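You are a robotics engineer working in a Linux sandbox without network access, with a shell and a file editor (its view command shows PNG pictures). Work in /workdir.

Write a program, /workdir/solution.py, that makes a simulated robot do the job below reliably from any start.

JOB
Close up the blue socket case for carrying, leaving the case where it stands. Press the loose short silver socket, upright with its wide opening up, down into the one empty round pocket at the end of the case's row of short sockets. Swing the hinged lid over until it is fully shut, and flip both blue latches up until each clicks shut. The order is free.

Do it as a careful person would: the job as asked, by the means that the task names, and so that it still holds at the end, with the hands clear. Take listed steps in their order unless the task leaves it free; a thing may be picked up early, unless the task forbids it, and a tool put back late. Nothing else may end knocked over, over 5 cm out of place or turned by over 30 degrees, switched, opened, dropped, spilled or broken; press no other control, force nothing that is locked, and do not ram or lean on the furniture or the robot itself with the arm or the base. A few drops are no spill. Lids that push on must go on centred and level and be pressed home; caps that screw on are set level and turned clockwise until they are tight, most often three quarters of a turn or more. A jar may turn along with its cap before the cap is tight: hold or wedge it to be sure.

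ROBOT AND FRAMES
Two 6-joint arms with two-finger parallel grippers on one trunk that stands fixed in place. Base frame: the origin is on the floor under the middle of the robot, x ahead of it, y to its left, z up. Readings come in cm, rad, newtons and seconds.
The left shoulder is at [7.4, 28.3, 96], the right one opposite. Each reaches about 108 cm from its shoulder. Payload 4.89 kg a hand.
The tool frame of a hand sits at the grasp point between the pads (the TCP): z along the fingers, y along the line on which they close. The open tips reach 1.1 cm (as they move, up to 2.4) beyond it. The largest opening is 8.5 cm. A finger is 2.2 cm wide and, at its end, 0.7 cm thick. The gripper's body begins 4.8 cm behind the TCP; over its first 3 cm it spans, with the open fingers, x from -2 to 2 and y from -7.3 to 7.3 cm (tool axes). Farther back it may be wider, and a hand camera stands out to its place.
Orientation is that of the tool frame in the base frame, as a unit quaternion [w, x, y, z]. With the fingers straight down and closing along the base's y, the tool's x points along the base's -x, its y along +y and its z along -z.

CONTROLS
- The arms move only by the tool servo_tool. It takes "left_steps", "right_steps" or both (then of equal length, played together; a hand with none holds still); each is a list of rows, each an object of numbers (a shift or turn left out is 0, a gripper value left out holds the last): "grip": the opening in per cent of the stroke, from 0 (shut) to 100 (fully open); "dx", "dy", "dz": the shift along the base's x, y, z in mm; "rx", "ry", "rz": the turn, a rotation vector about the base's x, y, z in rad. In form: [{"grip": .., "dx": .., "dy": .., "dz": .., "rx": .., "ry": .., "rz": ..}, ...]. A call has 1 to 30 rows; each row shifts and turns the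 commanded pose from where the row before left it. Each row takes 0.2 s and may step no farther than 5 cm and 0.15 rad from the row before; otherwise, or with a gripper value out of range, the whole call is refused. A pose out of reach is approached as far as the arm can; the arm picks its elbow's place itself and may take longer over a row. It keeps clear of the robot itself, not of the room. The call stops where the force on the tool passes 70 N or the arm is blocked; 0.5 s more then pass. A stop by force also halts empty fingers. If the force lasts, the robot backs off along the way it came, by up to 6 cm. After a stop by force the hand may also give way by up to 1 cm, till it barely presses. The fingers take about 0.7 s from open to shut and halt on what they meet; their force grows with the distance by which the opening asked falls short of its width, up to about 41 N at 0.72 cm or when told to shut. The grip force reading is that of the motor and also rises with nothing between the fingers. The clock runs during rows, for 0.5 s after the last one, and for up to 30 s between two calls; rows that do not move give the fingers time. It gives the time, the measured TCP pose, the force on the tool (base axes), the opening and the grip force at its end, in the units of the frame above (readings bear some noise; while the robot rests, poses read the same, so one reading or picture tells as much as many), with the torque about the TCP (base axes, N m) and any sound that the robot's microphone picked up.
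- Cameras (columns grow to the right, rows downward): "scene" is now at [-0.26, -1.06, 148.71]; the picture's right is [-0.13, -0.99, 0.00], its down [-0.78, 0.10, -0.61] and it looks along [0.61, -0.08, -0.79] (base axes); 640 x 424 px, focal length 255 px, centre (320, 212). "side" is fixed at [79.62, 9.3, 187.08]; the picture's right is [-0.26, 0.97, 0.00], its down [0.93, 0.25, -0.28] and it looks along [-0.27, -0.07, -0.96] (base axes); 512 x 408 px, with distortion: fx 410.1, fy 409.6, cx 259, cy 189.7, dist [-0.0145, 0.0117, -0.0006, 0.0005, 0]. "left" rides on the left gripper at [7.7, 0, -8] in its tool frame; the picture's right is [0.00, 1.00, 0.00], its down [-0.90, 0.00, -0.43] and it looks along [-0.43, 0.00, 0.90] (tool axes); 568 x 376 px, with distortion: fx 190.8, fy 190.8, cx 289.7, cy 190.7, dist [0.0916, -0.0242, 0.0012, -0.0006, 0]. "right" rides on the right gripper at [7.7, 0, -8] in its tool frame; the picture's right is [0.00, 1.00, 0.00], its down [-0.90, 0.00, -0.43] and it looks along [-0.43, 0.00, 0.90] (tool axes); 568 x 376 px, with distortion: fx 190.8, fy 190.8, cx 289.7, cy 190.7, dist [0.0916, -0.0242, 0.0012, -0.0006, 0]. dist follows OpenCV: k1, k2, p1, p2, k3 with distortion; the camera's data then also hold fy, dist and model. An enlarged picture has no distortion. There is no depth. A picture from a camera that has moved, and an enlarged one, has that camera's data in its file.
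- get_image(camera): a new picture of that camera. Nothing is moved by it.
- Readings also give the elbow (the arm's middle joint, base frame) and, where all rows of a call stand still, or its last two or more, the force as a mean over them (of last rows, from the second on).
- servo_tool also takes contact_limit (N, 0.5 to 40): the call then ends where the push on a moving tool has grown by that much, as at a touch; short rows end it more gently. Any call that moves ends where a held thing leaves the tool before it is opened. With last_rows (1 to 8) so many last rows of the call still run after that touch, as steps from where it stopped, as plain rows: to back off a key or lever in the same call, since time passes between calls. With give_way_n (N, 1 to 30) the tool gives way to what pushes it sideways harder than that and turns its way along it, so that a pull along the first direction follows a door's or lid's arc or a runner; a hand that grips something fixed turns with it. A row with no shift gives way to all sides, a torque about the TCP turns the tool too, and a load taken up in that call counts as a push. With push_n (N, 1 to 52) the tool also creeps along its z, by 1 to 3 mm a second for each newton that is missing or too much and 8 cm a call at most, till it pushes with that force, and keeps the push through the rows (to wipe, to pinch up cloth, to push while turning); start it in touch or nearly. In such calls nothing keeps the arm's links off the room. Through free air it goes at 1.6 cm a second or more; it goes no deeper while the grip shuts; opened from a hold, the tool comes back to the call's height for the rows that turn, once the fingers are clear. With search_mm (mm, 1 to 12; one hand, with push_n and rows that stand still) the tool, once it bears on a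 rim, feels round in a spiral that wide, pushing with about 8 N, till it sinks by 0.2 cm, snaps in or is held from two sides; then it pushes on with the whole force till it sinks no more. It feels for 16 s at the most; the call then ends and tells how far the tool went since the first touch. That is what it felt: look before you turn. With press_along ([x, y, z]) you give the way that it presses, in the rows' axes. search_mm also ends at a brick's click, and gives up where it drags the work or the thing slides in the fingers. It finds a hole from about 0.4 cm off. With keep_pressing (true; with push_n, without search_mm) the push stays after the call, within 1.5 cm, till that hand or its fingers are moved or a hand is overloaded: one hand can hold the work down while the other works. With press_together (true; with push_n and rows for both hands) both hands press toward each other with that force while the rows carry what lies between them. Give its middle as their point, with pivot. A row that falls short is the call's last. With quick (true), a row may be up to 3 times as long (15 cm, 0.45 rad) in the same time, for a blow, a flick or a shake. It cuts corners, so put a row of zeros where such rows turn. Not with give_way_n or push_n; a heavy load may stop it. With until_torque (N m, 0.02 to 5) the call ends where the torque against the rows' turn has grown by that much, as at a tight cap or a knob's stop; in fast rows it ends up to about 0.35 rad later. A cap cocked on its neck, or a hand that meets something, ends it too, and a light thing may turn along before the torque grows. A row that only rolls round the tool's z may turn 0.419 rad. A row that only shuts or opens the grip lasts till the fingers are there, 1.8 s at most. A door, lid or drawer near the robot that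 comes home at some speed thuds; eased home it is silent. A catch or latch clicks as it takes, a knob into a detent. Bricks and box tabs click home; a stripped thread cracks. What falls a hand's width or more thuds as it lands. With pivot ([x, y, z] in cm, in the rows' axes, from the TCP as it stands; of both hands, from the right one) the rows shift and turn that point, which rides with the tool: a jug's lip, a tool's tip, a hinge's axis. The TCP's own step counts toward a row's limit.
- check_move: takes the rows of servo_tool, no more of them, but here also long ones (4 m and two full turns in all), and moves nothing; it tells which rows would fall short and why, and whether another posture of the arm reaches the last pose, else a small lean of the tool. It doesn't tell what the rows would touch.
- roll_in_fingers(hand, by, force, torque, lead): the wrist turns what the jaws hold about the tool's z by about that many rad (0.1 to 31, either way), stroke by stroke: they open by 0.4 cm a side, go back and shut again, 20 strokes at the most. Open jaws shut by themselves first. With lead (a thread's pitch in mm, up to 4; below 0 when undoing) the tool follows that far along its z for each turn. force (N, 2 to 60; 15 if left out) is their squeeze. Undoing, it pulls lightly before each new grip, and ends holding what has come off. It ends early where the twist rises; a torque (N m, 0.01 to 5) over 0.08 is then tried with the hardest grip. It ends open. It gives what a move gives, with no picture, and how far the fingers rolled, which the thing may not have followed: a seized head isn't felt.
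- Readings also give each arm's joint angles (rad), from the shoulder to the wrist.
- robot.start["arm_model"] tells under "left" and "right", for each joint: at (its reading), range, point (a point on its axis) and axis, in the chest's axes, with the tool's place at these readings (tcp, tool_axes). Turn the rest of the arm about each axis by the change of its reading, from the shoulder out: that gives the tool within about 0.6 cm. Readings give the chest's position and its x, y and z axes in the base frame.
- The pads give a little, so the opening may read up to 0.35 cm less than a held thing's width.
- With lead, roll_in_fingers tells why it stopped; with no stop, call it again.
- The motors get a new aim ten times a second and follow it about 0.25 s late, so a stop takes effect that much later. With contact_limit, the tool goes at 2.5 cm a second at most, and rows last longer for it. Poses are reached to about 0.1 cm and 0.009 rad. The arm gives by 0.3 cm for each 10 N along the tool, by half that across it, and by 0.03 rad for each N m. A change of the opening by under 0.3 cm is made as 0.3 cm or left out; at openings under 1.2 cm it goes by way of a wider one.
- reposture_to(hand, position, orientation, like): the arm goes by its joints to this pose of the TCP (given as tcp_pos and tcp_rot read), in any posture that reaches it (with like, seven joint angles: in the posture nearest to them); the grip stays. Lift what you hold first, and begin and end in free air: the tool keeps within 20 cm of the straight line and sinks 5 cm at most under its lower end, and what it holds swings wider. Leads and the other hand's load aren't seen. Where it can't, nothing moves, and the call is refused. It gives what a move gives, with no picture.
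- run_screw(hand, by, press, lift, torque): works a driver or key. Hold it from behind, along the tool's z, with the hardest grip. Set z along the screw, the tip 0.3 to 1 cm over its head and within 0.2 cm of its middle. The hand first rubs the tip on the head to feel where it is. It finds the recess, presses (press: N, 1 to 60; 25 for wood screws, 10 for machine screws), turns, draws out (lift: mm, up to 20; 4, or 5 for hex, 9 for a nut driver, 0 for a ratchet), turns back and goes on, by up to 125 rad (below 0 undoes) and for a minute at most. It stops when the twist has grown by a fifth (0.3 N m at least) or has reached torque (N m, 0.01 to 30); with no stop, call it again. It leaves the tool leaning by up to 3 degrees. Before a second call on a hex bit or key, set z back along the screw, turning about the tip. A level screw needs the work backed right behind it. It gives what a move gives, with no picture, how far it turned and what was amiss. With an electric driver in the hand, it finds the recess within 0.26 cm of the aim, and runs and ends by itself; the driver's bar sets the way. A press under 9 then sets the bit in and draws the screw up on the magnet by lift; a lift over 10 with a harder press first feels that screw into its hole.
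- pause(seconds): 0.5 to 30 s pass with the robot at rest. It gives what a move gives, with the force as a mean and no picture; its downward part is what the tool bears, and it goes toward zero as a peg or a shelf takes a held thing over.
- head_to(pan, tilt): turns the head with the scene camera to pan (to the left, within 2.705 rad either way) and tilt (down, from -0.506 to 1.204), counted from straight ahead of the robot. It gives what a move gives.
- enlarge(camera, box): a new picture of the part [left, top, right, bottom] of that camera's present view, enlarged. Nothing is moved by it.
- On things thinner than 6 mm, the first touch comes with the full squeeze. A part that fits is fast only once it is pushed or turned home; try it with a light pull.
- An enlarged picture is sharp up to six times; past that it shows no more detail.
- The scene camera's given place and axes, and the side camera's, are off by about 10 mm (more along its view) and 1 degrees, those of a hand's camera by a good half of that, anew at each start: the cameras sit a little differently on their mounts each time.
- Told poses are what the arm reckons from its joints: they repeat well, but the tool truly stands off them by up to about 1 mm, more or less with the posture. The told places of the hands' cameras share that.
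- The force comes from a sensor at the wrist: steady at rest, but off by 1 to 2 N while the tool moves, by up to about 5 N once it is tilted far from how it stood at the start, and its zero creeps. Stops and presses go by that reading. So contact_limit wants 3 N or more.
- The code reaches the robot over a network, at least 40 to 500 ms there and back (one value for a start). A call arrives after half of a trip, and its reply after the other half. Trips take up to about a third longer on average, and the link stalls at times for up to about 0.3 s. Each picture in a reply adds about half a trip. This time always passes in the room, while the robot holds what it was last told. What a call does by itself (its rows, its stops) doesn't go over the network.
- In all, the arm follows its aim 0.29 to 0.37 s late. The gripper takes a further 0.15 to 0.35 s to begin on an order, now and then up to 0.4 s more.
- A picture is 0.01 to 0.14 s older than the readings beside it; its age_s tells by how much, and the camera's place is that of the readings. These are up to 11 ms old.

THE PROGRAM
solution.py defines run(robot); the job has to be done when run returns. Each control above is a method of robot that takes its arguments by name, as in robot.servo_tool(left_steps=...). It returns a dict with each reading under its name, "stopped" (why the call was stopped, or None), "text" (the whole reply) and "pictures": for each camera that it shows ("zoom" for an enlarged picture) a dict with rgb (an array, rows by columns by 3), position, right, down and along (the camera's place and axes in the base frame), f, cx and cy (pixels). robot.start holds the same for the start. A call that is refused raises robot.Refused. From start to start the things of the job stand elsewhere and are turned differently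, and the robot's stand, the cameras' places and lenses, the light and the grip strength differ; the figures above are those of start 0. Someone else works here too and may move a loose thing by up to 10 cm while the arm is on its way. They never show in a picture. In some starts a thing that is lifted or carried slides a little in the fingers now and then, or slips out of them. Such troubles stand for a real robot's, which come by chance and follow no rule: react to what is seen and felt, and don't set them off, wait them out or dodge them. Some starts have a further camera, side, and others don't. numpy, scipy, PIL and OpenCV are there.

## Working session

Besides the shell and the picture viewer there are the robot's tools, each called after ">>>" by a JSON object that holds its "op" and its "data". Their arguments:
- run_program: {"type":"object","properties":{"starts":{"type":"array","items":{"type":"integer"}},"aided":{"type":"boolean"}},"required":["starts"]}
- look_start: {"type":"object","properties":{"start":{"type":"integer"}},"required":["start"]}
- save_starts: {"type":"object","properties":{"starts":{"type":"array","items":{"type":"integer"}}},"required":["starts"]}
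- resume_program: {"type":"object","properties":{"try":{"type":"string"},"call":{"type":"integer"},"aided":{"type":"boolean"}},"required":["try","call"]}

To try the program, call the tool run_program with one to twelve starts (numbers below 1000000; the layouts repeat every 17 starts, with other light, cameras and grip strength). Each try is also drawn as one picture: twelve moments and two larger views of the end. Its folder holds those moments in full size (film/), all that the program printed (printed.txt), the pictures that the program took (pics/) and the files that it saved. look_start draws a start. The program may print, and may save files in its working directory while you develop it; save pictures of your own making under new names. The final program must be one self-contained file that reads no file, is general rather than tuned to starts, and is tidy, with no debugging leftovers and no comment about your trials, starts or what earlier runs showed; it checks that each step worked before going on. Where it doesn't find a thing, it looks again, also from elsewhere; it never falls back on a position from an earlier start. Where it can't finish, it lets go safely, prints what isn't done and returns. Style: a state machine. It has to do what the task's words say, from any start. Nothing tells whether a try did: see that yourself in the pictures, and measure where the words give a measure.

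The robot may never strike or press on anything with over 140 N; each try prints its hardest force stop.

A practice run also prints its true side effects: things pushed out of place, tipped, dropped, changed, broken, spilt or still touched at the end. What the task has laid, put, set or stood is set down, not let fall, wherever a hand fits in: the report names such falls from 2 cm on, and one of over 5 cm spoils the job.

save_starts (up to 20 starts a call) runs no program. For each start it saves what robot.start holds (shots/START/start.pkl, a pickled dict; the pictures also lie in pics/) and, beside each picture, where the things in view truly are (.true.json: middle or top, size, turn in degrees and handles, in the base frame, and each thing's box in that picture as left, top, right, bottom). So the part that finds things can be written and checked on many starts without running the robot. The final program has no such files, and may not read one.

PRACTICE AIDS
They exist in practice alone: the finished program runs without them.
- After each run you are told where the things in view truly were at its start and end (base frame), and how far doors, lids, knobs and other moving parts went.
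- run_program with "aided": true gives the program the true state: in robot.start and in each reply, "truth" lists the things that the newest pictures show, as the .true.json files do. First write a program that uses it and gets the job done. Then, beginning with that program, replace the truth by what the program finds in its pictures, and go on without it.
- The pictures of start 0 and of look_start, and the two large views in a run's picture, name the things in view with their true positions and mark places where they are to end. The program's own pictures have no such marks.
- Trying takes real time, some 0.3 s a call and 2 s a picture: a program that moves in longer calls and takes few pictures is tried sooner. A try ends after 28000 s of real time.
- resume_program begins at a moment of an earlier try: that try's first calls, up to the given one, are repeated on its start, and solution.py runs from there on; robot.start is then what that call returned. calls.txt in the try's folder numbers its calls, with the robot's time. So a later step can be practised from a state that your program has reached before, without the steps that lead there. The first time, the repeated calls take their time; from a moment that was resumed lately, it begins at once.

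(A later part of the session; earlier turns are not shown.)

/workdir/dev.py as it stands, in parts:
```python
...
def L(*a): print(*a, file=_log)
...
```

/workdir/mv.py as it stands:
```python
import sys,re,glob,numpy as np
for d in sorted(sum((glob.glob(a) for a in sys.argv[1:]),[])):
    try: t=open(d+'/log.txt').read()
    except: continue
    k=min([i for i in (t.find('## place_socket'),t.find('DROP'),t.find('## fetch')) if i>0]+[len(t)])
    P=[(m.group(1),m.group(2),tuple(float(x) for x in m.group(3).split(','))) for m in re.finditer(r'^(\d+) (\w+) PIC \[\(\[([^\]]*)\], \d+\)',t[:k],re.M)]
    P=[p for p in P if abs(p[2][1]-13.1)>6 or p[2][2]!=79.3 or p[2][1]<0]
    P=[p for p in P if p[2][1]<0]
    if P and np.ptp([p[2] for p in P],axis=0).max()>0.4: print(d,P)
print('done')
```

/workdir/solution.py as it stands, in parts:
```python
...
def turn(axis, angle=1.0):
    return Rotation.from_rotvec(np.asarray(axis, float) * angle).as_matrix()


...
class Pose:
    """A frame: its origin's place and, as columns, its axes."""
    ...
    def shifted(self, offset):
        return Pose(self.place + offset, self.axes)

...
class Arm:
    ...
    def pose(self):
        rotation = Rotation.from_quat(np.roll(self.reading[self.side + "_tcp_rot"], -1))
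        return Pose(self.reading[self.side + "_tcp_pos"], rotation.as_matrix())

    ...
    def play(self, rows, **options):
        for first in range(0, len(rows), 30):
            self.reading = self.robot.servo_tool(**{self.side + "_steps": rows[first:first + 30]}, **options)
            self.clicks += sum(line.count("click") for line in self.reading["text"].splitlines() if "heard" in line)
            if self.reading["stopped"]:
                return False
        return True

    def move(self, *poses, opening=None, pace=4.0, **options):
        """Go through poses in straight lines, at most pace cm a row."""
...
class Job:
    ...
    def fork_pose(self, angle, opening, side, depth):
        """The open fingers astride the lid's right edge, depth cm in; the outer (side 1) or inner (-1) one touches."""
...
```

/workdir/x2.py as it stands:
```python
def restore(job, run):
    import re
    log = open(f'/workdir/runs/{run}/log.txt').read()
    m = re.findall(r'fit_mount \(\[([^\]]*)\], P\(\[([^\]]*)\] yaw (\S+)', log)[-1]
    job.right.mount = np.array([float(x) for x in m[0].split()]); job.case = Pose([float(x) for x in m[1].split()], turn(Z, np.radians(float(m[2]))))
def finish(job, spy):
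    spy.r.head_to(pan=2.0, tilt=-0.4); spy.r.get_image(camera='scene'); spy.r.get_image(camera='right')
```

>>> {"op": "run_program", "data": {"starts": [1001], "aided": true}}

```text
start 1001: the program ran to its end; ended at 150 s after 74 calls; force stops 0; side effects: none; picture: runs/033_start1001/film.png
truly, at the start (base frame, cm): 19 mm socket middle [70.5, -29.0, 79.3], turned -112.0 degrees; 19 mm socket pocket top [70.6, 2.4, 78.6], turned -47.0 degrees; socket case lid middle [81.3, 13.2, 84.0], turned to 147.7 degrees (shut 0.0, open 181.0); left case latch middle [53.4, 22.0, 79.4], turned to 80.8 degrees (shut 0.0, open 85.0); right case latch middle [53.5, 4.0, 79.4], turned to 80.8 degrees (shut 0.0, open 85.0)
truly, at the end (base frame, cm): 19 mm socket middle [70.7, 2.4, 79.9], turned -108.0 degrees; 19 mm socket pocket top [70.6, 2.5, 78.6], turned -47.0 degrees; socket case lid middle [64.2, 13.1, 82.6], turned to -0.0 degrees (shut 0.0, open 181.0); left case latch middle [55.1, 22.1, 81.1], turned to 0.0 degrees (shut 0.0, open 85.0); right case latch middle [55.3, 4.1, 81.1], turned to 0.0 degrees (shut 0.0, open 85.0)
truly, parts that move: socket case lid turns from 0 (shut) to 181 (open) degrees: 147.7 at the start, -0 to 147.7 on the way, -0 at the end; left case latch turns from 0 (shut) to 85 (open) degrees: 80.8 at the start, 0 to 81 on the way, 0 at the end; right case latch turns from 0 (shut) to 85 (open) degrees: 80.8 at the start, 0 to 80.9 on the way, 0 at the end; fourth gear turns from 0 (shut) to 360 (open) degrees: 0.5 at the start, 0.5 to 0.5 on the way, 0.5 at the end; synchro sleeve slides from -5 (shut) to 5 (open) mm: 0.1 at the start, 0.1 to 0.1 on the way, 0.1 at the end; third gear turns from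 0 (shut) to 360 (open) degrees: 0.3 at the start, 0.3 to 0.3 on the way, 0.3 at the end
The socket is seated and the case is latched.
```

```bash
cd /workdir && cat > sm.py <<'EOF'
import sys,re,numpy as np
# margins of each run on one line
for d in sys.argv[1:]:
    t=open(d+'/log.txt').read()
    def v(name,sec=None):
        s=t
        if sec: s=''.join(x for x in t.split('## ') if x.startswith(sec))
        r=re.findall(r'= %s \(.*, (\S+)\) \S+s'%name,s); return min(map(float,r)) if r else -1
    st=re.findall(r'## (\w+)',t); std=['find_case','find_socket','pick_socket','place_socket','press_socket','shut_lid','inspect','close_latches','inspect']
    head=re.search(r'= match_case \(.*, (\S+)\)',t).group(1); spread=re.findall(r'= fit_mount \(.*, (\S+)\) \S+s',t)[-1]
    pl=re.findall(r'place_socket PIC \[\(\[([^\]]*)\], (\d+)',t)
    print(d[5:],'head',head,'tray %.2f'%v('fit_tray'),'spr',spread,'pick m %.2f f %.2f'%(v('match_socket','pick'),v('fit_mouth','pick')),'pock %.2f held %.2f'%(v('fit_pocket'),v('fit_mouth','place')),
      'press %.2f'%v('fit_mouth','press'),'lid %.2f shut %.2f'%(v('gauge_lid'),v('fit_shut_case')),'ex',t.count('examine PIC'),'z',[p[0].split()[-1]+'/'+p[1] for p in pl],'THUD'*t.count('thud'),'SLIP'*t.count('left the tool'),'SEARCH'*(t.count('insert_socket r')>2*len(pl)),'' if st==std else [s.replace('_socket','') for s in st])
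EOF
python sm.py runs/033* runs/032*
```

```text
033_start1001 head 0.741 tray 0.89 spr 0.024 pick m 0.44 f 0.87 pock 0.76 held 0.85 press 0.93 lid 0.97 shut 1.00 ex 1 z ['83.0/1'] THUD   
032_start0 head 0.763 tray 0.94 spr 0.026 pick m 0.50 f 0.94 pock 0.82 held 0.96 press 0.96 lid 0.97 shut 1.00 ex 1 z ['82.6/0']    
032_start3 head 0.772 tray 0.93 spr 0.017 pick m 0.53 f 0.83 pock 0.77 held 0.89 press 0.87 lid 0.98 shut 1.00 ex 1 z ['82.7/0']    
032_start5 head 0.784 tray 0.94 spr 0.018 pick m 0.47 f 0.94 pock 0.76 held 0.90 press 0.98 lid 0.97 shut 1.00 ex 1 z ['82.5/0']    
032_start7 head 0.710 tray 0.92 spr 0.019 pick m 0.54 f 0.94 pock 0.81 held 0.83 press 0.88 lid 0.97 shut 1.00 ex 1 z ['82.6/0']    
032_start8 head 0.739 tray 0.90 spr 0.021 pick m 0.46 f 0.96 pock 0.75 held 0.90 press 0.99 lid 0.97 shut 1.00 ex 1 z ['82.7/0']    
```

>>> {"op": "run_program", "data": {"starts": [1002,1003,1004,1005,1006,1007,1008,1009,1010,1011,1012,1013], "aided": true}}

```text
start 1002: the program ran to its end; ended at 133 s after 74 calls; force stops 0; side effects: none; picture: runs/034_start1002/film.png
truly, at the start (base frame, cm): 19 mm socket middle [90.4, -12.1, 79.3], turned -77.0 degrees; 19 mm socket pocket top [80.6, 7.4, 78.6], turned -47.0 degrees; socket case lid middle [91.3, 18.2, 84.0], turned to 147.7 degrees (shut 0.0, open 181.0); left case latch middle [63.4, 27.0, 79.4], turned to 80.8 degrees (shut 0.0, open 85.0); right case latch middle [63.5, 9.0, 79.4], turned to 80.8 degrees (shut 0.0, open 85.0)
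truly, at the end (base frame, cm): 19 mm socket middle [80.7, 7.4, 79.9], turned -70.0 degrees; 19 mm socket pocket top [80.6, 7.4, 78.6], turned -47.0 degrees; socket case lid middle [74.2, 18.1, 82.6], turned to -0.0 degrees (shut 0.0, open 181.0); left case latch middle [65.1, 27.1, 81.1], turned to 0.0 degrees (shut 0.0, open 85.0); right case latch middle [65.3, 9.1, 81.1], turned to 0.0 degrees (shut 0.0, open 85.0)
truly, parts that move: socket case lid turns from 0 (shut) to 181 (open) degrees: 147.7 at the start, -0 to 147.7 on the way, -0 at the end; left case latch turns from 0 (shut) to 85 (open) degrees: 80.8 at the start, 0 to 81 on the way, 0 at the end; right case latch turns from 0 (shut) to 85 (open) degrees: 80.8 at the start, 0 to 80.9 on the way, 0 at the end
The socket is seated and the case is latched.

start 1003: the program ran to its end; ended at 165 s after 87 calls; force stops 0; side effects: none; picture: runs/034_start1003/film.png
truly, at the start (base frame, cm): 19 mm socket middle [73.7, -32.2, 79.3], turned -90.0 degrees; 19 mm socket pocket top [70.6, 2.4, 78.6], turned -47.0 degrees; socket case lid middle [81.3, 13.2, 84.0], turned to 147.7 degrees (shut 0.0, open 181.0); left case latch middle [53.4, 22.0, 79.4], turned to 80.8 degrees (shut 0.0, open 85.0); right case latch middle [53.5, 4.0, 79.4], turned to 80.8 degrees (shut 0.0, open 85.0)
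truly, at the end (base frame, cm): 19 mm socket middle [70.7, 2.4, 79.9], turned -90.0 degrees; 19 mm socket pocket top [70.6, 2.4, 78.6], turned -47.0 degrees; socket case lid middle [64.2, 13.1, 82.6], turned to -0.0 degrees (shut 0.0, open 181.0); left case latch middle [55.1, 22.1, 81.1], turned to 0.0 degrees (shut 0.0, open 85.0); right case latch middle [55.3, 4.1, 81.1], turned to 0.0 degrees (shut 0.0, open 85.0)
truly, parts that move: socket case lid turns from 0 (shut) to 181 (open) degrees: 147.7 at the start, -0 to 147.7 on the way, -0 at the end; left case latch turns from 0 (shut) to 85 (open) degrees: 80.8 at the start, 0 to 81 on the way, 0 at the end; right case latch turns from 0 (shut) to 85 (open) degrees: 80.8 at the start, 0 to 80.9 on the way, 0 at the end; fourth gear turns from 0 (shut) to 360 (open) degrees: 0.5 at the start, 0.5 to 0.5 on the way, 0.5 at the end; synchro sleeve slides from -5 (shut) to 5 (open) mm: 0.1 at the start, 0.1 to 0.1 on the way, 0.1 at the end; third gear turns from 0 (shut) to 360 (open) degrees: 0.3 at the start, 0.3 to 0.3 on the way, 0.3 at the end
The socket is seated and the case is latched.

start 1004: the program ran to its end; ended at 155 s after 74 calls; force stops 0; side effects: none; picture: runs/034_start1004/film.png
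truly, at the start (base frame, cm): 19 mm socket middle [93.7, -13.6, 79.3], turned 174.0 degrees; 19 mm socket pocket top [80.6, 2.4, 78.6], turned -47.0 degrees; socket case lid middle [91.3, 13.2, 84.0], turned to 147.7 degrees (shut 0.0, open 181.0); left case latch middle [63.4, 22.0, 79.4], turned to 80.8 degrees (shut 0.0, open 85.0); right case latch middle [63.5, 4.0, 79.4], turned to 80.8 degrees (shut 0.0, open 85.0)
truly, at the end (base frame, cm): 19 mm socket middle [80.6, 2.4, 79.9], turned 179.0 degrees; 19 mm socket pocket top [80.7, 2.5, 78.6], turned -47.0 degrees; socket case lid middle [74.2, 13.1, 82.6], turned to -0.0 degrees (shut 0.0, open 181.0); left case latch middle [65.1, 22.1, 81.1], turned to 0.0 degrees (shut 0.0, open 85.0); right case latch middle [65.3, 4.1, 81.1], turned to 0.0 degrees (shut 0.0, open 85.0)
truly, parts that move: socket case lid turns from 0 (shut) to 181 (open) degrees: 147.7 at the start, -0 to 147.7 on the way, -0 at the end; left case latch turns from 0 (shut) to 85 (open) degrees: 80.8 at the start, 0 to 81 on the way, 0 at the end; right case latch turns from 0 (shut) to 85 (open) degrees: 80.8 at the start, 0 to 81 on the way, 0 at the end
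The socket is seated and the case is latched.

start 1005: the program ran to its end; ended at 164 s after 74 calls; force stops 0; side effects: none; picture: runs/034_start1005/film.png
truly, at the start (base frame, cm): 19 mm socket middle [86.1, -18.3, 79.3], turned -153.0 degrees; 19 mm socket pocket top [75.6, 2.4, 78.6], turned -47.0 degrees; socket case lid middle [86.3, 13.2, 84.0], turned to 147.7 degrees (shut 0.0, open 181.0); left case latch middle [58.4, 22.0, 79.4], turned to 80.8 degrees (shut 0.0, open 85.0); right case latch middle [58.5, 4.0, 79.4], turned to 80.8 degrees (shut 0.0, open 85.0)
truly, at the end (base frame, cm): 19 mm socket middle [75.7, 2.4, 79.9], turned -157.0 degrees; 19 mm socket pocket top [75.6, 2.5, 78.6], turned -47.0 degrees; socket case lid middle [69.2, 13.1, 82.6], turned to -0.0 degrees (shut 0.0, open 181.0); left case latch middle [60.1, 22.1, 81.1], turned to 0.0 degrees (shut 0.0, open 85.0); right case latch middle [60.3, 4.1, 81.1], turned to 0.0 degrees (shut 0.0, open 85.0)
truly, parts that move: socket case lid turns from 0 (shut) to 181 (open) degrees: 147.7 at the start, -0 to 147.7 on the way, -0 at the end; left case latch turns from 0 (shut) to 85 (open) degrees: 80.8 at the start, 0 to 81 on the way, 0 at the end; right case latch turns from 0 (shut) to 85 (open) degrees: 80.8 at the start, 0 to 80.9 on the way, 0 at the end; fourth gear turns from 0 (shut) to 360 (open) degrees: 0.5 at the start, 0.5 to 0.5 on the way, 0.5 at the end
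The socket is seated and the case is latched.

start 1006: the program ran to its end; ended at 139 s after 75 calls; force stops 0; side effects: none; picture: runs/034_start1006/film.png
truly, at the start (base frame, cm): 19 mm socket middle [75.0, -21.4, 79.3], turned -3.0 degrees; 19 mm socket pocket top [70.6, 2.4, 78.6], turned -47.0 degrees; socket case lid middle [81.3, 13.2, 84.0], turned to 147.7 degrees (shut 0.0, open 181.0); left case latch middle [53.4, 22.0, 79.4], turned to 80.8 degrees (shut 0.0, open 85.0); right case latch middle [53.5, 4.0, 79.4], turned to 80.8 degrees (shut 0.0, open 85.0)
truly, at the end (base frame, cm): 19 mm socket middle [70.7, 2.5, 79.9], turned -5.0 degrees; 19 mm socket pocket top [70.6, 2.5, 78.6], turned -47.0 degrees; socket case lid middle [64.2, 13.1, 82.6], turned to -0.0 degrees (shut 0.0, open 181.0); left case latch middle [55.1, 22.1, 81.1], turned to 0.0 degrees (shut 0.0, open 85.0); right case latch middle [55.3, 4.1, 81.1], turned to 0.0 degrees (shut 0.0, open 85.0)
truly, parts that move: socket case lid turns from 0 (shut) to 181 (open) degrees: 147.7 at the start, -0 to 147.7 on the way, -0 at the end; left case latch turns from 0 (shut) to 85 (open) degrees: 80.8 at the start, 0 to 81 on the way, 0 at the end; right case latch turns from 0 (shut) to 85 (open) degrees: 80.8 at the start, 0 to 80.9 on the way, 0 at the end; fourth gear turns from 0 (shut) to 360 (open) degrees: 0.5 at the start, 0.5 to 0.5 on the way, 0.5 at the end
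The socket is seated and the case is latched.

start 1007: the program ran to its end; ended at 135 s after 74 calls; force stops 0; side effects: none; picture: runs/034_start1007/film.png
truly, at the start (base frame, cm): 19 mm socket middle [83.7, -17.1, 79.3], turned -103.0 degrees; 19 mm socket pocket top [80.6, 2.4, 78.6], turned -47.0 degrees; socket case lid middle [91.3, 13.2, 84.0], turned to 147.7 degrees (shut 0.0, open 181.0); left case latch middle [63.4, 22.0, 79.4], turned to 80.8 degrees (shut 0.0, open 85.0); right case latch middle [63.5, 4.0, 79.4], turned to 80.8 degrees (shut 0.0, open 85.0)
truly, at the end (base frame, cm): 19 mm socket middle [80.5, 2.5, 79.9], turned -106.0 degrees; 19 mm socket pocket top [80.6, 2.4, 78.6], turned -47.0 degrees; socket case lid middle [74.2, 13.0, 82.6], turned to -0.0 degrees (shut 0.0, open 181.0); left case latch middle [65.1, 22.1, 81.1], turned to 0.0 degrees (shut 0.0, open 85.0); right case latch middle [65.3, 4.1, 81.1], turned to 0.0 degrees (shut 0.0, open 85.0)
truly, parts that move: socket case lid turns from 0 (shut) to 181 (open) degrees: 147.7 at the start, -0 to 147.7 on the way, -0 at the end; left case latch turns from 0 (shut) to 85 (open) degrees: 80.8 at the start, 0 to 81 on the way, 0 at the end; right case latch turns from 0 (shut) to 85 (open) degrees: 80.8 at the start, 0 to 80.9 on the way, 0 at the end
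The socket is seated and the case is latched.

start 1008: the program ran to its end; ended at 138 s after 74 calls; force stops 0; side effects: none; picture: runs/034_start1008/film.png
truly, at the start (base frame, cm): 19 mm socket middle [80.9, -20.5, 79.3], turned -25.0 degrees; 19 mm socket pocket top [75.6, -2.6, 78.6], turned -47.0 degrees; socket case lid middle [86.3, 8.2, 84.0], turned to 147.7 degrees (shut 0.0, open 181.0); left case latch middle [58.4, 17.0, 79.4], turned to 80.8 degrees (shut 0.0, open 85.0); right case latch middle [58.5, -1.0, 79.4], turned to 80.8 degrees (shut 0.0, open 85.0)
truly, at the end (base frame, cm): 19 mm socket middle [75.7, -2.5, 79.9], turned -21.0 degrees; 19 mm socket pocket top [75.6, -2.5, 78.6], turned -47.0 degrees; socket case lid middle [69.2, 8.1, 82.6], turned to -0.0 degrees (shut 0.0, open 181.0); left case latch middle [60.1, 17.1, 81.1], turned to 0.0 degrees (shut 0.0, open 85.0); right case latch middle [60.3, -0.9, 81.1], turned to 0.0 degrees (shut 0.0, open 85.0)
truly, parts that move: socket case lid turns from 0 (shut) to 181 (open) degrees: 147.7 at the start, -0 to 147.7 on the way, -0 at the end; left case latch turns from 0 (shut) to 85 (open) degrees: 80.8 at the start, 0 to 81 on the way, 0 at the end; right case latch turns from 0 (shut) to 85 (open) degrees: 80.8 at the start, 0 to 80.9 on the way, 0 at the end
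The socket is seated and the case is latched.

start 1009: the program ran to its end; ended at 137 s after 74 calls; force stops 0; side effects: none; picture: runs/034_start1009/film.png
truly, at the start (base frame, cm): 19 mm socket middle [75.0, -16.8, 79.3], turned -142.0 degrees; 19 mm socket pocket top [75.6, -2.6, 78.6], turned -47.0 degrees; socket case lid middle [86.3, 8.2, 84.0], turned to 147.7 degrees (shut 0.0, open 181.0); left case latch middle [58.4, 17.0, 79.4], turned to 80.8 degrees (shut 0.0, open 85.0); right case latch middle [58.5, -1.0, 79.4], turned to 80.8 degrees (shut 0.0, open 85.0)
truly, at the end (base frame, cm): 19 mm socket middle [75.8, -2.6, 79.9], turned -139.0 degrees; 19 mm socket pocket top [75.6, -2.6, 78.6], turned -47.0 degrees; socket case lid middle [69.2, 8.0, 82.6], turned to -0.0 degrees (shut 0.0, open 181.0); left case latch middle [60.1, 17.1, 81.1], turned to 0.0 degrees (shut 0.0, open 85.0); right case latch middle [60.3, -0.9, 81.1], turned to 0.0 degrees (shut 0.0, open 85.0)
truly, parts that move: socket case lid turns from 0 (shut) to 181 (open) degrees: 147.7 at the start, -0 to 147.7 on the way, -0 at the end; left case latch turns from 0 (shut) to 85 (open) degrees: 80.8 at the start, 0 to 81 on the way, 0 at the end; right case latch turns from 0 (shut) to 85 (open) degrees: 80.8 at the start, 0 to 80.9 on the way, 0 at the end
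The socket is seated and the case is latched.

start 1010: the program ran to its end; ended at 166 s after 88 calls; force stops 0; side effects: none; picture: runs/034_start1010/film.png
truly, at the start (base frame, cm): 19 mm socket middle [77.4, -11.2, 79.3], turned -171.0 degrees; 19 mm socket pocket top [75.6, 2.4, 78.6], turned -47.0 degrees; socket case lid middle [86.3, 13.2, 84.0], turned to 147.7 degrees (shut 0.0, open 181.0); left case latch middle [58.4, 22.0, 79.4], turned to 80.8 degrees (shut 0.0, open 85.0); right case latch middle [58.5, 4.0, 79.4], turned to 80.8 degrees (shut 0.0, open 85.0)
truly, at the end (base frame, cm): 19 mm socket middle [75.7, 2.4, 79.9], turned -165.0 degrees; 19 mm socket pocket top [75.6, 2.5, 78.6], turned -47.0 degrees; socket case lid middle [69.2, 13.1, 82.6], turned to -0.0 degrees (shut 0.0, open 181.0); left case latch middle [60.1, 22.1, 81.1], turned to 0.0 degrees (shut 0.0, open 85.0); right case latch middle [60.3, 4.1, 81.1], turned to 0.0 degrees (shut 0.0, open 85.0)
truly, parts that move: socket case lid turns from 0 (shut) to 181 (open) degrees: 147.7 at the start, -0 to 147.7 on the way, -0 at the end; left case latch turns from 0 (shut) to 85 (open) degrees: 80.8 at the start, 0 to 81 on the way, 0 at the end; right case latch turns from 0 (shut) to 85 (open) degrees: 80.8 at the start, 0 to 80.9 on the way, 0 at the end
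The socket is seated and the case is latched.

start 1011: the program ran to its end; ended at 159 s after 73 calls; force stops 0; side effects: none; picture: runs/034_start1011/film.png
truly, at the start (base frame, cm): 19 mm socket middle [75.4, -29.7, 79.3], turned -172.0 degrees; 19 mm socket pocket top [75.6, 7.4, 78.6], turned -47.0 degrees; socket case lid middle [86.3, 18.2, 84.0], turned to 147.7 degrees (shut 0.0, open 181.0); left case latch middle [58.4, 27.0, 79.4], turned to 80.8 degrees (shut 0.0, open 85.0); right case latch middle [58.5, 9.0, 79.4], turned to 80.8 degrees (shut 0.0, open 85.0)
truly, at the end (base frame, cm): 19 mm socket middle [75.7, 7.5, 79.9], turned -166.0 degrees; 19 mm socket pocket top [75.6, 7.4, 78.6], turned -47.0 degrees; socket case lid middle [69.2, 18.0, 82.6], turned to -0.0 degrees (shut 0.0, open 181.0); left case latch middle [60.1, 27.1, 81.1], turned to 0.0 degrees (shut 0.0, open 85.0); right case latch middle [60.3, 9.1, 81.1], turned to 0.0 degrees (shut 0.0, open 85.0)
truly, parts that move: socket case lid turns from 0 (shut) to 181 (open) degrees: 147.7 at the start, -0 to 147.7 on the way, -0 at the end; left case latch turns from 0 (shut) to 85 (open) degrees: 80.8 at the start, 0 to 81 on the way, 0 at the end; right case latch turns from 0 (shut) to 85 (open) degrees: 80.8 at the start, 0 to 81 on the way, 0 at the end; fourth gear turns from 0 (shut) to 360 (open) degrees: 0.5 at the start, 0.5 to 0.5 on the way, 0.5 at the end; synchro sleeve slides from -5 (shut) to 5 (open) mm: 0.1 at the start, 0.1 to 0.1 on the way, 0.1 at the end
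The socket is seated and the case is latched.

start 1012: the program ran to its end; ended at 177 s after 100 calls; force stops 0; side effects: none; picture: runs/034_start1012/film.png
truly, at the start (base frame, cm): 19 mm socket middle [72.7, -33.3, 79.3], turned -167.0 degrees; 19 mm socket pocket top [70.6, -2.6, 78.6], turned -47.0 degrees; socket case lid middle [81.3, 8.2, 84.0], turned to 147.7 degrees (shut 0.0, open 181.0); left case latch middle [53.4, 17.0, 79.4], turned to 80.8 degrees (shut 0.0, open 85.0); right case latch middle [53.5, -1.0, 79.4], turned to 80.8 degrees (shut 0.0, open 85.0); 8 mm deep socket middle [65.4, 19.2, 79.6], turned -89.0 degrees
truly, at the end (base frame, cm): 19 mm socket middle [70.6, -2.6, 79.9], turned -164.0 degrees; 19 mm socket pocket top [70.6, -2.6, 78.6], turned -47.0 degrees; socket case lid middle [64.2, 8.0, 82.6], turned to -0.0 degrees (shut 0.0, open 181.0); left case latch middle [55.1, 17.1, 81.1], turned to 0.0 degrees (shut 0.0, open 85.0); right case latch middle [55.3, -0.9, 81.1], turned to 0.0 degrees (shut 0.0, open 85.0)
truly, parts that move: socket case lid turns from 0 (shut) to 181 (open) degrees: 147.7 at the start, -0 to 147.7 on the way, -0 at the end; left case latch turns from 0 (shut) to 85 (open) degrees: 80.8 at the start, 0 to 81 on the way, 0 at the end; right case latch turns from 0 (shut) to 85 (open) degrees: 80.8 at the start, 0 to 80.9 on the way, 0 at the end; fourth gear turns from 0 (shut) to 360 (open) degrees: 0.5 at the start, 0.5 to 0.5 on the way, 0.5 at the end; synchro sleeve slides from -5 (shut) to 5 (open) mm: 0.1 at the start, 0.1 to 0.1 on the way, 0.1 at the end
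The socket is seated and the case is latched.

start 1013: the program ran to its end; ended at 139 s after 74 calls; force stops 0; side effects: none; picture: runs/034_start1013/film.png
truly, at the start (base frame, cm): 19 mm socket middle [93.0, -34.0, 79.3], turned -83.0 degrees; 19 mm socket pocket top [75.6, -2.6, 78.6], turned -47.0 degrees; socket case lid middle [86.3, 8.2, 84.0], turned to 147.7 degrees (shut 0.0, open 181.0); left case latch middle [58.4, 17.0, 79.4], turned to 80.8 degrees (shut 0.0, open 85.0); right case latch middle [58.5, -1.0, 79.4], turned to 80.8 degrees (shut 0.0, open 85.0); 8 mm deep socket middle [70.4, 19.2, 79.6], turned -89.0 degrees; 8 mm socket middle [75.4, 19.5, 79.9], turned -89.0 degrees; 9 mm deep socket middle [70.4, 14.3, 79.6], turned -90.0 degrees; 9 mm socket middle [75.4, 17.0, 79.9], turned -89.0 degrees; 10 mm deep socket middle [70.4, 11.7, 79.6], turned -90.0 degrees
truly, at the end (base frame, cm): 19 mm socket middle [75.7, -2.6, 79.9], turned -82.0 degrees; 19 mm socket pocket top [75.7, -2.6, 78.6], turned -47.0 degrees; socket case lid middle [69.2, 8.0, 82.6], turned to -0.0 degrees (shut 0.0, open 181.0); left case latch middle [60.1, 17.1, 81.1], turned to 0.0 degrees (shut 0.0, open 85.0); right case latch middle [60.3, -0.9, 81.1], turned to 0.0 degrees (shut 0.0, open 85.0)
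truly, parts that move: socket case lid turns from 0 (shut) to 181 (open) degrees: 147.7 at the start, -0 to 147.7 on the way, -0 at the end; left case latch turns from 0 (shut) to 85 (open) degrees: 80.8 at the start, 0 to 81 on the way, 0 at the end; right case latch turns from 0 (shut) to 85 (open) degrees: 80.8 at the start, 0 to 80.9 on the way, 0 at the end; fourth gear turns from 0 (shut) to 360 (open) degrees: 0.5 at the start, 0.5 to 0.5 on the way, 0.5 at the end; synchro sleeve slides from -5 (shut) to 5 (open) mm: 0.1 at the start, 0.1 to 0.1 on the way, 0.1 at the end
The socket is seated and the case is latched.
```

```bash
cd /workdir && python sm.py runs/034*; python mv.py 'runs/034*'; python lc.py runs/034_start1003 runs/034_start1010 runs/034_start1012 | cut -c1-600
```

```text
034_start1002 head 0.726 tray 0.91 spr 0.020 pick m 0.48 f 0.96 pock 0.93 held 0.92 press 0.93 lid 0.97 shut 1.00 ex 1 z ['83.1/0']    
034_start1003 head 0.749 tray 0.94 spr 0.024 pick m 0.43 f 0.93 pock 0.83 held 0.95 press 0.98 lid 0.97 shut 1.00 ex 2 z ['82.9/0']  SLIP  ['find_case', 'find', 'pick', 'place', 'find', 'pick', 'place', 'press', 'shut_lid', 'inspect', 'close_latches', 'inspect']
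034_start1004 head 0.748 tray 0.88 spr 0.018 pick m 0.52 f 0.95 pock 0.86 held 1.00 press 0.99 lid 0.98 shut 1.00 ex 1 z ['83.1/0']    
034_start1005 head 0.731 tray 0.92 spr 0.022 pick m 0.50 f 0.92 pock 0.77 held 0.93 press 0.96 lid 0.98 shut 1.00 ex 1 z ['83.0/0']    
034_start1006 head 0.785 tray 0.95 spr 0.025 pick m 0.50 f 0.89 pock 0.80 held 0.93 press 0.91 lid 0.97 shut 1.00 ex 1 z ['83.0/0'] THUD   
034_start1007 head 0.739 tray 0.95 spr 0.016 pick m 0.52 f 0.94 pock 0.92 held 0.92 press 0.99 lid 0.97 shut 1.00 ex 1 z ['83.1/0']    
034_start1008 head 0.753 tray 0.95 spr 0.021 pick m 0.49 f 0.95 pock 0.79 held 0.95 press 0.95 lid 0.98 shut 1.00 ex 1 z ['83.0/0'] THUD   
034_start1009 head 0.738 tray 0.94 spr 0.019 pick m 0.54 f 0.96 pock 0.80 held 0.95 press 0.94 lid 0.97 shut 1.00 ex 1 z ['83.0/0']    
034_start1010 head 0.717 tray 0.94 spr 0.013 pick m 0.50 f 0.89 pock 0.75 held 0.56 press 0.92 lid 0.97 shut 1.00 ex 2 z ['82.6/0'] THUD SLIP  ['find_case', 'find', 'pick', 'place', 'find', 'pick', 'place', 'press', 'shut_lid', 'inspect', 'close_latches', 'inspect']
034_start1011 head 0.731 tray 0.97 spr 0.018 pick m 0.51 f 0.96 pock 0.76 held 0.92 press 0.99 lid 0.98 shut 1.00 ex 1 z ['83.1/0']    
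034_start1012 head 0.742 tray 0.95 spr 0.020 pick m 0.48 f 0.87 pock 0.75 held 0.87 press 0.99 lid 0.98 shut 1.00 ex 3 z ['83.0/0']  SLIP  ['find_case', 'find', 'pick', 'place', 'check_pocket', 'find', 'fetch', 'find', 'pick', 'place', 'press', 'shut_lid', 'inspect', 'close_latches', 'inspect']
034_start1013 head 0.742 tray 0.92 spr 0.019 pick m 0.48 f 0.91 pock 0.86 held 0.84 press 0.98 lid 0.97 shut 1.00 ex 1 z ['83.0/0'] THUD   
done
034_start1003 #find_case #find T(73.7, -32.2, 79.3 0°) f0.99 #pick #place SLIP@[72.69, -23.72, 83.43] #find T(73.3, -27.5, 79.3 0°) f1.00 #pick #place #press #shut_lid #inspect #close_latches #inspect
034_start1010 #find_case #find T(77.4, -11.2, 79.3 0°) f0.99 #pick #place SLIP@[76.45, -7.85, 83.42] #find T(77.4, -11.1, 79.3 0°) f0.98 #pick #place #press #shut_lid THUD #inspect #close_latches #inspect
034_start1012 #find_case #find T(72.7, -33.3, 79.3 0°) f0.98 #pick #place SLIP@[70.48, -6.47, 85.41] #check_pocket T(70.7, -9.1, 79.3 0°) pocket None #find T(70.7, -9.1, 79.3 0°) f0.99 #fetch #find T(71.7, -24.9, 79.3 0°) f0.99 #pick #place #press #shut_lid #inspect #close_latches #inspect
```

```bash
cd /workdir && for s in runs/033* runs/034*; do echo ${s:14} $(sed -n '/## shut_lid/,/## inspect/p' $s/log.txt | grep "fit_tray" | cut -c18-36) $(sed -n '/## shut_lid/,/## inspect/p' $s/log.txt | grep "shut_lid r\|thud" | tail -4 | sed -E 's/^[0-9]+ shut_lid r //; s/ op.*//' | tr '\n' ' '); done; sed -n '/## place_socket/,/## press/p' runs/034_start1010/log.txt | tail -14 | cut -c1-170
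```

```text
1001 [64.32 13.04 78.05] t83 [60.59, 1.84, 85.12] F [4.8, -1.4, -1.4] t90 [60.43, 0.82, 83.85] F [2.8, 1.1, 0.9] >> heard: thud t91 [60.55, -6.8, 88.57] F [2.7, 1.7, 0.3]
1002 [74.31 18.13 78.03] t72 [71.32, 6.95, 85.26] F [2.8, 0.6, -1.3] t74 [70.6, 6.92, 85.05] F [3.7, -1.2, -2.2] t80 [70.49, 6.0, 83.93] F [2.0, 1.7, 0.7] t81 [70.64, -1.84, 88.5] F [2.5, 1.6, 0.4]
1003 [64.28 13.15 78.04] t100 [61.32, 1.9, 85.27] F [-1.9, -1.9, -0.1] t101 [60.52, 1.95, 85.14] F [0.0, -3.9, -1.2] t108 [60.48, 0.95, 83.88] F [-1.3, -0.7, 2.3] t109 [60.61, -6.84, 88.51] F [-0.7, 0.1, 1.0]
1004 [74.26 13.19 78.04] t84 [71.28, 2.03, 85.28] F [-1.9, -1.6, -2.9] t86 [70.53, 1.95, 85.11] F [-0.6, -3.1, -3.9] t92 [70.53, 0.94, 83.82] F [-1.7, -1.1, -1.5] t94 [70.63, -6.68, 88.63] F [-1.7, -0.9, -1.7]
1005 [69.27 12.98 77.95] t92 [66.26, 1.76, 85.19] F [0.6, -1.4, -2.0] t93 [65.56, 1.8, 84.99] F [1.3, -2.4, -2.6] t100 [65.53, 0.78, 83.82] F [0.3, -0.4, -0.3] t101 [65.61, -6.97, 88.46] F [0.3, 0.3, -0.8]
1006 [64.19 13.05 78.01] t76 [60.49, 1.85, 85.02] F [-1.3, -3.7, -1.4] t83 [60.41, 0.89, 83.86] F [-1.9, 0.0, 0.8] >> heard: thud t84 [60.55, -6.92, 88.55] F [-1.5, -0.3, 0.7]
1007 [74.25 13.15 78.03] t72 [71.25, 1.94, 85.31] F [-1.7, -0.8, -2.6] t74 [70.53, 1.95, 85.06] F [-0.4, -2.9, -2.9] t80 [70.47, 0.95, 83.86] F [-1.2, 0.0, -0.8] t81 [70.53, -6.76, 88.6] F [-1.1, -0.1, -1.0]
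1008 [69.22 8.19 78.03] t75 [65.49, -3.02, 85.03] F [2.5, -3.2, -3.5] t82 [65.42, -3.94, 83.87] F [0.9, -0.6, -0.6] >> heard: thud t83 [65.52, -8.15, 86.47] F [0.8, -0.4, -1.3]
1009 [69.3 8.2 78.03] t75 [66.27, -2.95, 85.33] F [-0.2, 0.2, -1.5] t76 [65.51, -3.0, 85.1] F [1.8, -2.6, -2.8] t82 [65.48, -3.95, 83.84] F [0.0, 0.8, 0.4] t83 [65.52, -8.17, 86.48] F [0.6, 1.1, -0.8]
1010 [69.22 13.16 78.06] t100 [65.43, 1.97, 85.04] F [-0.5, -2.9, -1.8] t106 [65.53, 0.97, 83.95] F [-0.5, 0.0, 0.4] >> heard: thud t108 [65.56, -6.78, 88.61] F [-0.7, -0.2, 0.5]
1011 [69.3 18.15 78.05] t89 [66.25, 6.93, 85.29] F [-1.1, -3.8, -3.5] t90 [65.58, 6.99, 85.2] F [0.5, -6.0, -3.9] t97 [65.48, 5.93, 83.86] F [-0.5, -2.3, -2.2] t98 [65.6, -1.77, 88.56] F [-0.7, -1.9, -1.7]
1012 [64.23 8.16 77.94] t113 [61.23, -3.08, 85.22] F [0.2, -1.4, -1.2] t114 [60.45, -3.06, 84.93] F [0.6, -3.0, -2.6] t120 [60.42, -3.98, 83.83] F [0.4, -0.4, 0.6] t122 [60.55, -8.2, 86.39] F [0.3, -0.6, 0.1]
1013 [69.3 8.06 78.09] t78 [65.62, -3.14, 85.22] F [0.3, -2.5, -2.7] t85 [65.54, -4.15, 83.91] F [-1.1, -0.3, -0.1] >> heard: thud t86 [65.59, -8.34, 86.55] F [-1.0, -0.4, -0.3]
38 see_socket PIC [([77.4, -11.0, 79.3], 0), 80.8, 80.8, ([69.2, 13.1, 79.3], 0), 147.7]
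   = match_socket (P([ 77.26 -10.91  79.22] yaw 50.0 up [0. 0.]), 0.581) 0.0s
   = fit_mouth (P([ 77.27 -10.94  79.17] yaw 43.8 up [0. 0.]), 0.905) 0.0s
## place_socket
39 place_socket r t58 [75.57, 2.52, 85.46] F [0.4, 0.2, -1.2] op 2.65 34.5 
40 place_socket PIC [([75.6, 2.5, 82.6], 0), 80.8, 80.8, ([69.2, 13.1, 79.3], 0), 147.7]
   = fit_pocket (P([69.29 13.06 77.88] yaw 0.6 up [0. 0.]), 0.746) 0.0s
   = match_socket (P([75.33  2.56 82.84] yaw 43.8 up [ 0. -0.]), 0.493) 0.0s
   = fit_mouth (P([75.56  2.53 82.48] yaw 40.7 up [0.16 0.02 0.99]), 0.557) 0.1s
   = fit_mouth (P([75.53  2.52 82.54] yaw 43.5 up [0.01 0.02]), 0.872) 0.0s
41 insert_socket r t60 [75.66, 2.48, 85.07] F [0.3, 0.4, -0.4] op 2.65 34.7 
42 insert_socket r t62 [75.58, 2.33, 83.69] F [0.0, 0.4, -0.7] op 2.65 35.3 
43 let_go r t63 [75.58, 2.34, 83.69] F [0.1, 0.1, 0.0] op 3.63 0.0 
## press_socket
```

```bash
cd /workdir && grep -n "shut_lid r\|fit_tray" runs/034_start1006/log.txt | tail -9 | cut -c1-120; sed -n 40,47p runs/034_start1006/calls.txt | cut -c1-150; cat > x6.py <<'EOF'
def dev_main(job, spy):
    arm = job.right; arm.play([{}])
    job.case = Pose([64.19, 13.05, 78.01], turn(Z, np.radians(0.5)))
    seam = job.fork_pose(0, 7, -1, 0)
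    for d in np.arange(0.75, -0.35, -0.05):
        arm.move(seam.shifted(job.case.axes @ [0, d, d - 0.45]))
        o = spy.r.get_image(camera='right')
        T = {t['name']: t for t in o['truth']}
        L('STEP %.2f' % d, arm.pose.place - seam.place, arm.reading['right_contact_force'], T['socket case lid'].get('now'), T['socket case']['centre'] if 'socket case' in T else '', 'thud' in arm.reading['text'] + o['text'])
    finish(job, spy)
EOF
cat src/*.py dev.py x2.py x6.py > solution.py
```

```text
76:39 shut_lid r t62 [84.07, 1.54, 86.14] F [-2.2, -0.3, 1.1] op 5.48 0.0 
77:40 shut_lid r t65 [76.29, 0.85, 92.4] F [-1.2, -0.9, 0.5] op 5.51 0.7 
78:41 shut_lid r t67 [76.3, 0.84, 92.41] F [-1.3, -0.7, 1.3] op 3.71 0.1 
79:42 shut_lid r t70 [69.55, 0.15, 92.85] F [-2.1, -0.3, 0.7] op 3.71 0.7 
80:43 shut_lid r t71 [69.54, 0.15, 92.84] F [-2.6, 0.0, 0.5] op 7.05 0.8 
81:44 shut_lid r t75 [61.24, 1.78, 85.32] F [-0.8, -1.2, -1.2] op 7.05 0.6 
82:45 shut_lid r t76 [60.49, 1.85, 85.02] F [-1.3, -3.7, -1.4] op 7.08 2.6 
83:46 shut_lid r t83 [60.41, 0.89, 83.86] F [-1.9, 0.0, 0.8] op 6.99 0.0 
85:47 shut_lid r t84 [60.55, -6.92, 88.55] F [-1.5, -0.3, 0.7] op 6.99 0.0 
40 65.2 s servo_tool
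41 66.6 s servo_tool
42 69.5 s servo_tool
43 71.1 s servo_tool
44 75.3 s servo_tool
45 76.5 s servo_tool
46 82.9 s servo_tool
47 84.3 s servo_tool
```

>>> {"op": "resume_program", "data": {"try": "034_start1006", "call": 45, "aided": true}}

```text
start 1006: the program ran to its end; ended at 106 s after 51 calls; force stops 0; side effects: none; picture: runs/035_start1006/film.png
truly, at the start (base frame, cm): 19 mm socket middle [75.0, -21.4, 79.3], turned -3.0 degrees; 19 mm socket pocket top [70.6, 2.4, 78.6], turned -47.0 degrees; socket case lid middle [81.3, 13.2, 84.0], turned to 147.7 degrees (shut 0.0, open 181.0); left case latch middle [53.4, 22.0, 79.4], turned to 80.8 degrees (shut 0.0, open 85.0); right case latch middle [53.5, 4.0, 79.4], turned to 80.8 degrees (shut 0.0, open 85.0)
truly, at the end (base frame, cm): 19 mm socket middle [70.6, 2.5, 79.9], turned -6.0 degrees; 19 mm socket pocket top [70.6, 2.5, 78.6], turned -47.0 degrees; socket case lid middle [64.2, 13.1, 82.6], turned to -0.0 degrees (shut 0.0, open 181.0); left case latch middle [53.3, 22.1, 79.4], turned to 81.0 degrees (shut 0.0, open 85.0); right case latch middle [53.5, 4.1, 79.4], turned to 81.0 degrees (shut 0.0, open 85.0); universal joint middle [65.4, 2.1, 79.7], turned -89.0 degrees; 15 mm deep socket middle [65.4, 4.5, 79.8], turned -89.0 degrees; 14 mm deep socket middle [65.4, 6.9, 79.7], turned -89.0 degrees; 13 mm deep socket middle [65.4, 9.5, 79.7], turned -91.0 degrees; 17 mm socket middle [70.6, 5.8, 79.9], turned -89.0 degrees; 12 mm deep socket middle [65.4, 11.9, 79.7], turned -90.0 degrees; 14 mm socket middle [70.5, 8.9, 79.9], turned -89.0 degrees; socket case middle [64.2, 13.2, 79.3], turned -89.0 degrees; 11 mm deep socket middle [65.4, 14.4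, 79.7], turned -89.0 degrees; 13 mm socket middle [70.5, 11.7, 79.9], turned -89.0 degrees; 10 mm deep socket middle [65.4, 16.9, 79.7], turned -90.0 degrees
truly, parts that move: socket case lid turns from 0 (shut) to 181 (open) degrees: 147.7 at the start, -0 to 147.7 on the way, -0 at the end; left case latch turns from 0 (shut) to 85 (open) degrees: 80.8 at the start, 80.8 to 81 on the way, 81 at the end; right case latch turns from 0 (shut) to 85 (open) degrees: 80.8 at the start, 80.8 to 81 on the way, 81 at the end; fourth gear turns from 0 (shut) to 360 (open) degrees: 0.5 at the start, 0.5 to 0.5 on the way, 0.5 at the end
```

```bash
cd /workdir && grep STEP runs/035_start1006/log.txt; python - <<'EOF'
from off import *
from PIL import Image
fs=sorted(glob.glob('runs/035_start1006/pics/*right*.png')); print(len(fs))
EOF
```

```text
STEP 0.75 [-0.    0.74  0.31] [-0.5, -2.6, -1.5] 4.6 [64.2, 13.2, 79.3] False
STEP 0.70 [-0.01  0.74  0.23] [-1.8, -3.6, -1.2] 4.2 [64.2, 13.2, 79.3] False
STEP 0.65 [-0.02  0.71  0.19] [-2.4, -1.5, -1.5] 4.1 [64.2, 13.2, 79.3] False
STEP 0.60 [-0.01  0.62  0.18] [-2.1, -0.7, -1.3] 3.5 [64.2, 13.2, 79.3] False
STEP 0.55 [-0.03  0.5   0.13] [-2.3, -0.5, -1.5] 2.5 [64.2, 13.2, 79.3] False
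STEP 0.50 [0.03 0.5  0.06] [-3.1, -1.8, -1.5] 2.0 [64.2, 13.2, 79.3] False
STEP 0.45 [0.02 0.48 0.01] [-2.2, -1.2, -1.2] 1.7 [64.2, 13.2, 79.3] False
STEP 0.40 [ 0.03  0.44 -0.02] [-1.9, -1.3, 0.1] 1.6 [64.2, 13.2, 79.3] False
STEP 0.35 [-0.04  0.34 -0.12] [0.4, 0.5, 0.5] 0.7 [64.2, 13.2, 79.3] False
STEP 0.30 [-0.03  0.27 -0.15] [-2.0, -0.9, 0.3] -0.0 [64.2, 13.2, 79.3] False
STEP 0.25 [ 0.05  0.24 -0.18] [-2.2, -0.5, 0.7] -0.0 [64.2, 13.2, 79.3] False
STEP 0.20 [-0.05  0.24 -0.19] [-1.4, -0.9, 2.9] -0.0 [64.2, 13.2, 79.3] False
STEP 0.15 [ 0.03  0.13 -0.39] [-2.0, -0.2, 0.7] -0.0 [64.2, 13.2, 79.3] False
STEP 0.10 [ 0.04  0.13 -0.38] [-1.9, -0.1, 0.8] -0.0 [64.2, 13.2, 79.3] False
STEP 0.05 [-0.05 -0.03 -0.36] [-1.9, -0.1, 0.6] -0.0 [64.2, 13.2, 79.3] False
STEP -0.00 [ 0.05  0.04 -0.45] [-2.0, -0.3, 0.8] -0.0 [64.2, 13.2, 79.3] False
STEP -0.05 [-0.   -0.04 -0.53] [-1.9, 0.1, 0.7] -0.0 [64.2, 13.2, 79.3] False
STEP -0.10 [ 0.01 -0.15 -0.54] [-1.9, 0.1, 0.7] -0.0 [64.2, 13.2, 79.3] False
STEP -0.15 [ 0.01 -0.15 -0.52] [-1.9, 0.0, 0.8] -0.0 [64.2, 13.2, 79.3] False
STEP -0.20 [ 0.01 -0.16 -0.69] [-1.7, -0.2, 0.9] -0.0 [64.2, 13.2, 79.3] False
STEP -0.25 [-0.   -0.26 -0.73] [-1.7, 0.1, 0.7] -0.0 [64.2, 13.2, 79.3] False
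STEP -0.30 [-0.01 -0.26 -0.71] [-1.7, 0.1, 1.0] -0.0 [64.2, 13.2, 79.3] False
24
```

```bash
cd /workdir && cat > x6.py <<'EOF'
def dev_main(job, spy):
    arm = job.right; arm.play([{}])
    job.case = Pose([64.19, 13.05, 78.01], turn(Z, np.radians(0.5)))
    seam = job.fork_pose(0, 7, -1, 0)
    at = lambda d, x=0: seam.shifted(job.case.axes @ [x, d, d - 0.45])
    for rows, slide in ((15, 0), (5, 0), (2, 0), (30, 0), (15, 3), (30, 3), (8, 3)):
        res = []
        for k in range(6):
            arm.move(seam.shifted(job.case.axes @ [slide / 2, 0.9, 0.6]), pace=0.5)
            lid = [t['now'] for t in spy.r.get_image(camera='right')['truth'] if t['name'] == 'socket case lid'] if k == 0 else ''
            arm.move(*(at(d, x) for d, x in zip(np.linspace(0.75, 0.2, rows), np.linspace(slide / 2, -slide / 2, rows))))
            res.append('thud' in arm.reading['text'])
            if k == 0: lid += [t['now'] for t in spy.r.get_image(camera='right')['truth'] if t['name'] == 'socket case lid']; res.append(lid)
        L('STEP', rows, slide, res)
    finish(job, spy)
EOF
cat src/*.py dev.py x2.py x6.py > solution.py
```

```text
(no output)
```

>>> {"op": "resume_program", "data": {"try": "034_start1006", "call": 45, "aided": true}}

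```text
start 1006: the program ran to its end; ended at 312 s after 105 calls; force stops 0; side effects: none; picture: runs/036_start1006/film.png
truly, at the start (base frame, cm): 19 mm socket middle [75.0, -21.4, 79.3], turned -3.0 degrees; 19 mm socket pocket top [70.6, 2.4, 78.6], turned -47.0 degrees; socket case lid middle [81.3, 13.2, 84.0], turned to 147.7 degrees (shut 0.0, open 181.0); left case latch middle [53.4, 22.0, 79.4], turned to 80.8 degrees (shut 0.0, open 85.0); right case latch middle [53.5, 4.0, 79.4], turned to 80.8 degrees (shut 0.0, open 85.0)
truly, at the end (base frame, cm): 19 mm socket pocket top [70.8, 3.2, 78.6], turned -47.0 degrees; socket case lid middle [64.4, 13.8, 82.6], turned to -0.0 degrees (shut 0.0, open 181.0); left case latch middle [53.5, 22.8, 79.4], turned to 81.4 degrees (shut 0.0, open 85.0); right case latch middle [53.7, 4.8, 79.4], turned to 81.4 degrees (shut 0.0, open 85.0); socket case middle [64.4, 13.9, 79.3], turned -89.0 degrees; differential middle [88.5, 21.0, 81.7], turned -90.0 degrees
truly, parts that move: socket case lid turns from 0 (shut) to 181 (open) degrees: 147.7 at the start, -0 to 147.7 on the way, -0 at the end; left case latch turns from 0 (shut) to 85 (open) degrees: 80.8 at the start, 80.8 to 81.4 on the way, 81.4 at the end; right case latch turns from 0 (shut) to 85 (open) degrees: 80.8 at the start, 80.8 to 81.4 on the way, 81.4 at the end
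```

```bash
cd /workdir && grep STEP runs/036_start1006/log.txt
```

```text
STEP 15 0 [False, [6.2, 0.8], False, False, False, False, False]
STEP 5 0 [False, [-0.0, -0.0], False, False, False, False, False]
STEP 2 0 [False, [-0.0, -0.0], False, False, False, False, False]
STEP 30 0 [False, [-0.0, -0.0], False, False, False, False, False]
STEP 15 3 [False, [-0.0, -0.0], False, False, False, False, False]
STEP 30 3 [False, [-0.0, -0.0], False, False, False, False, False]
STEP 8 3 [False, [-0.0, -0.0], False, False, False, False, False]
```

```bash
cd /workdir && cat > x6.py <<'EOF'
def dev_main(job, spy):
    arm = job.right; arm.play([{}])
    job.case = Pose([64.19, 13.05, 78.01], turn(Z, np.radians(0.5)))
    seam = job.fork_pose(0, 7, -1, 0)
    at = lambda d, x=0: seam.shifted(job.case.axes @ [x, d, d - 0.45])
    arm.move(*(at(d) for d in np.linspace(0.75, 0.4, 10)))
    for d in np.arange(0.4, -0.15, -0.03):
        o = spy.r.get_image(camera='right')
        T = {t['name']: t for t in o['truth']}
        L('STEP %.2f' % d, arm.pose.place - seam.place, arm.reading['right_contact_force'], T['socket case lid'].get('now'), T['socket case']['centre'] if 'socket case' in T else '', 'thud' in arm.reading['text'] + o['text'])
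        if d > 0.2 and d < 0.24 or abs(d - 0.1) < 0.01: pickle.dump(spy.r.enlarge(camera='right', box=[60, 150, 300, 376])['pictures']['zoom'], open('z%02d.pkl' % (d * 100), 'wb'))
        arm.play([dict(dy=-0.3, dz=-0.3)])
    finish(job, spy)
EOF
cat src/*.py dev.py x2.py x6.py > solution.py
```

```text
(no output)
```

>>> {"op": "resume_program", "data": {"try": "034_start1006", "call": 45, "aided": true}}

```text
start 1006: the program ran to its end; ended at 106 s after 48 calls; force stops 0; side effects: none; picture: runs/037_start1006/film.png
truly, at the start (base frame, cm): 19 mm socket middle [75.0, -21.4, 79.3], turned -3.0 degrees; 19 mm socket pocket top [70.6, 2.4, 78.6], turned -47.0 degrees; socket case lid middle [81.3, 13.2, 84.0], turned to 147.7 degrees (shut 0.0, open 181.0); left case latch middle [53.4, 22.0, 79.4], turned to 80.8 degrees (shut 0.0, open 85.0); right case latch middle [53.5, 4.0, 79.4], turned to 80.8 degrees (shut 0.0, open 85.0)
truly, at the end (base frame, cm): 19 mm socket pocket top [70.6, 2.4, 78.6], turned -47.0 degrees; socket case lid middle [64.2, 13.1, 82.6], turned to -0.0 degrees (shut 0.0, open 181.0); left case latch middle [53.3, 22.1, 79.4], turned to 81.0 degrees (shut 0.0, open 85.0); right case latch middle [53.5, 4.1, 79.4], turned to 81.0 degrees (shut 0.0, open 85.0); socket case middle [64.2, 13.2, 79.3], turned -89.0 degrees; differential middle [88.5, 21.0, 81.7], turned -90.0 degrees; soft-faced mallet middle [100.7, -4.9, 79.5], turned -131.0 degrees
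truly, parts that move: socket case lid turns from 0 (shut) to 181 (open) degrees: 147.7 at the start, -0 to 147.7 on the way, -0 at the end; left case latch turns from 0 (shut) to 85 (open) degrees: 80.8 at the start, 80.8 to 81 on the way, 81 at the end; right case latch turns from 0 (shut) to 85 (open) degrees: 80.8 at the start, 80.8 to 81 on the way, 81 at the end
```

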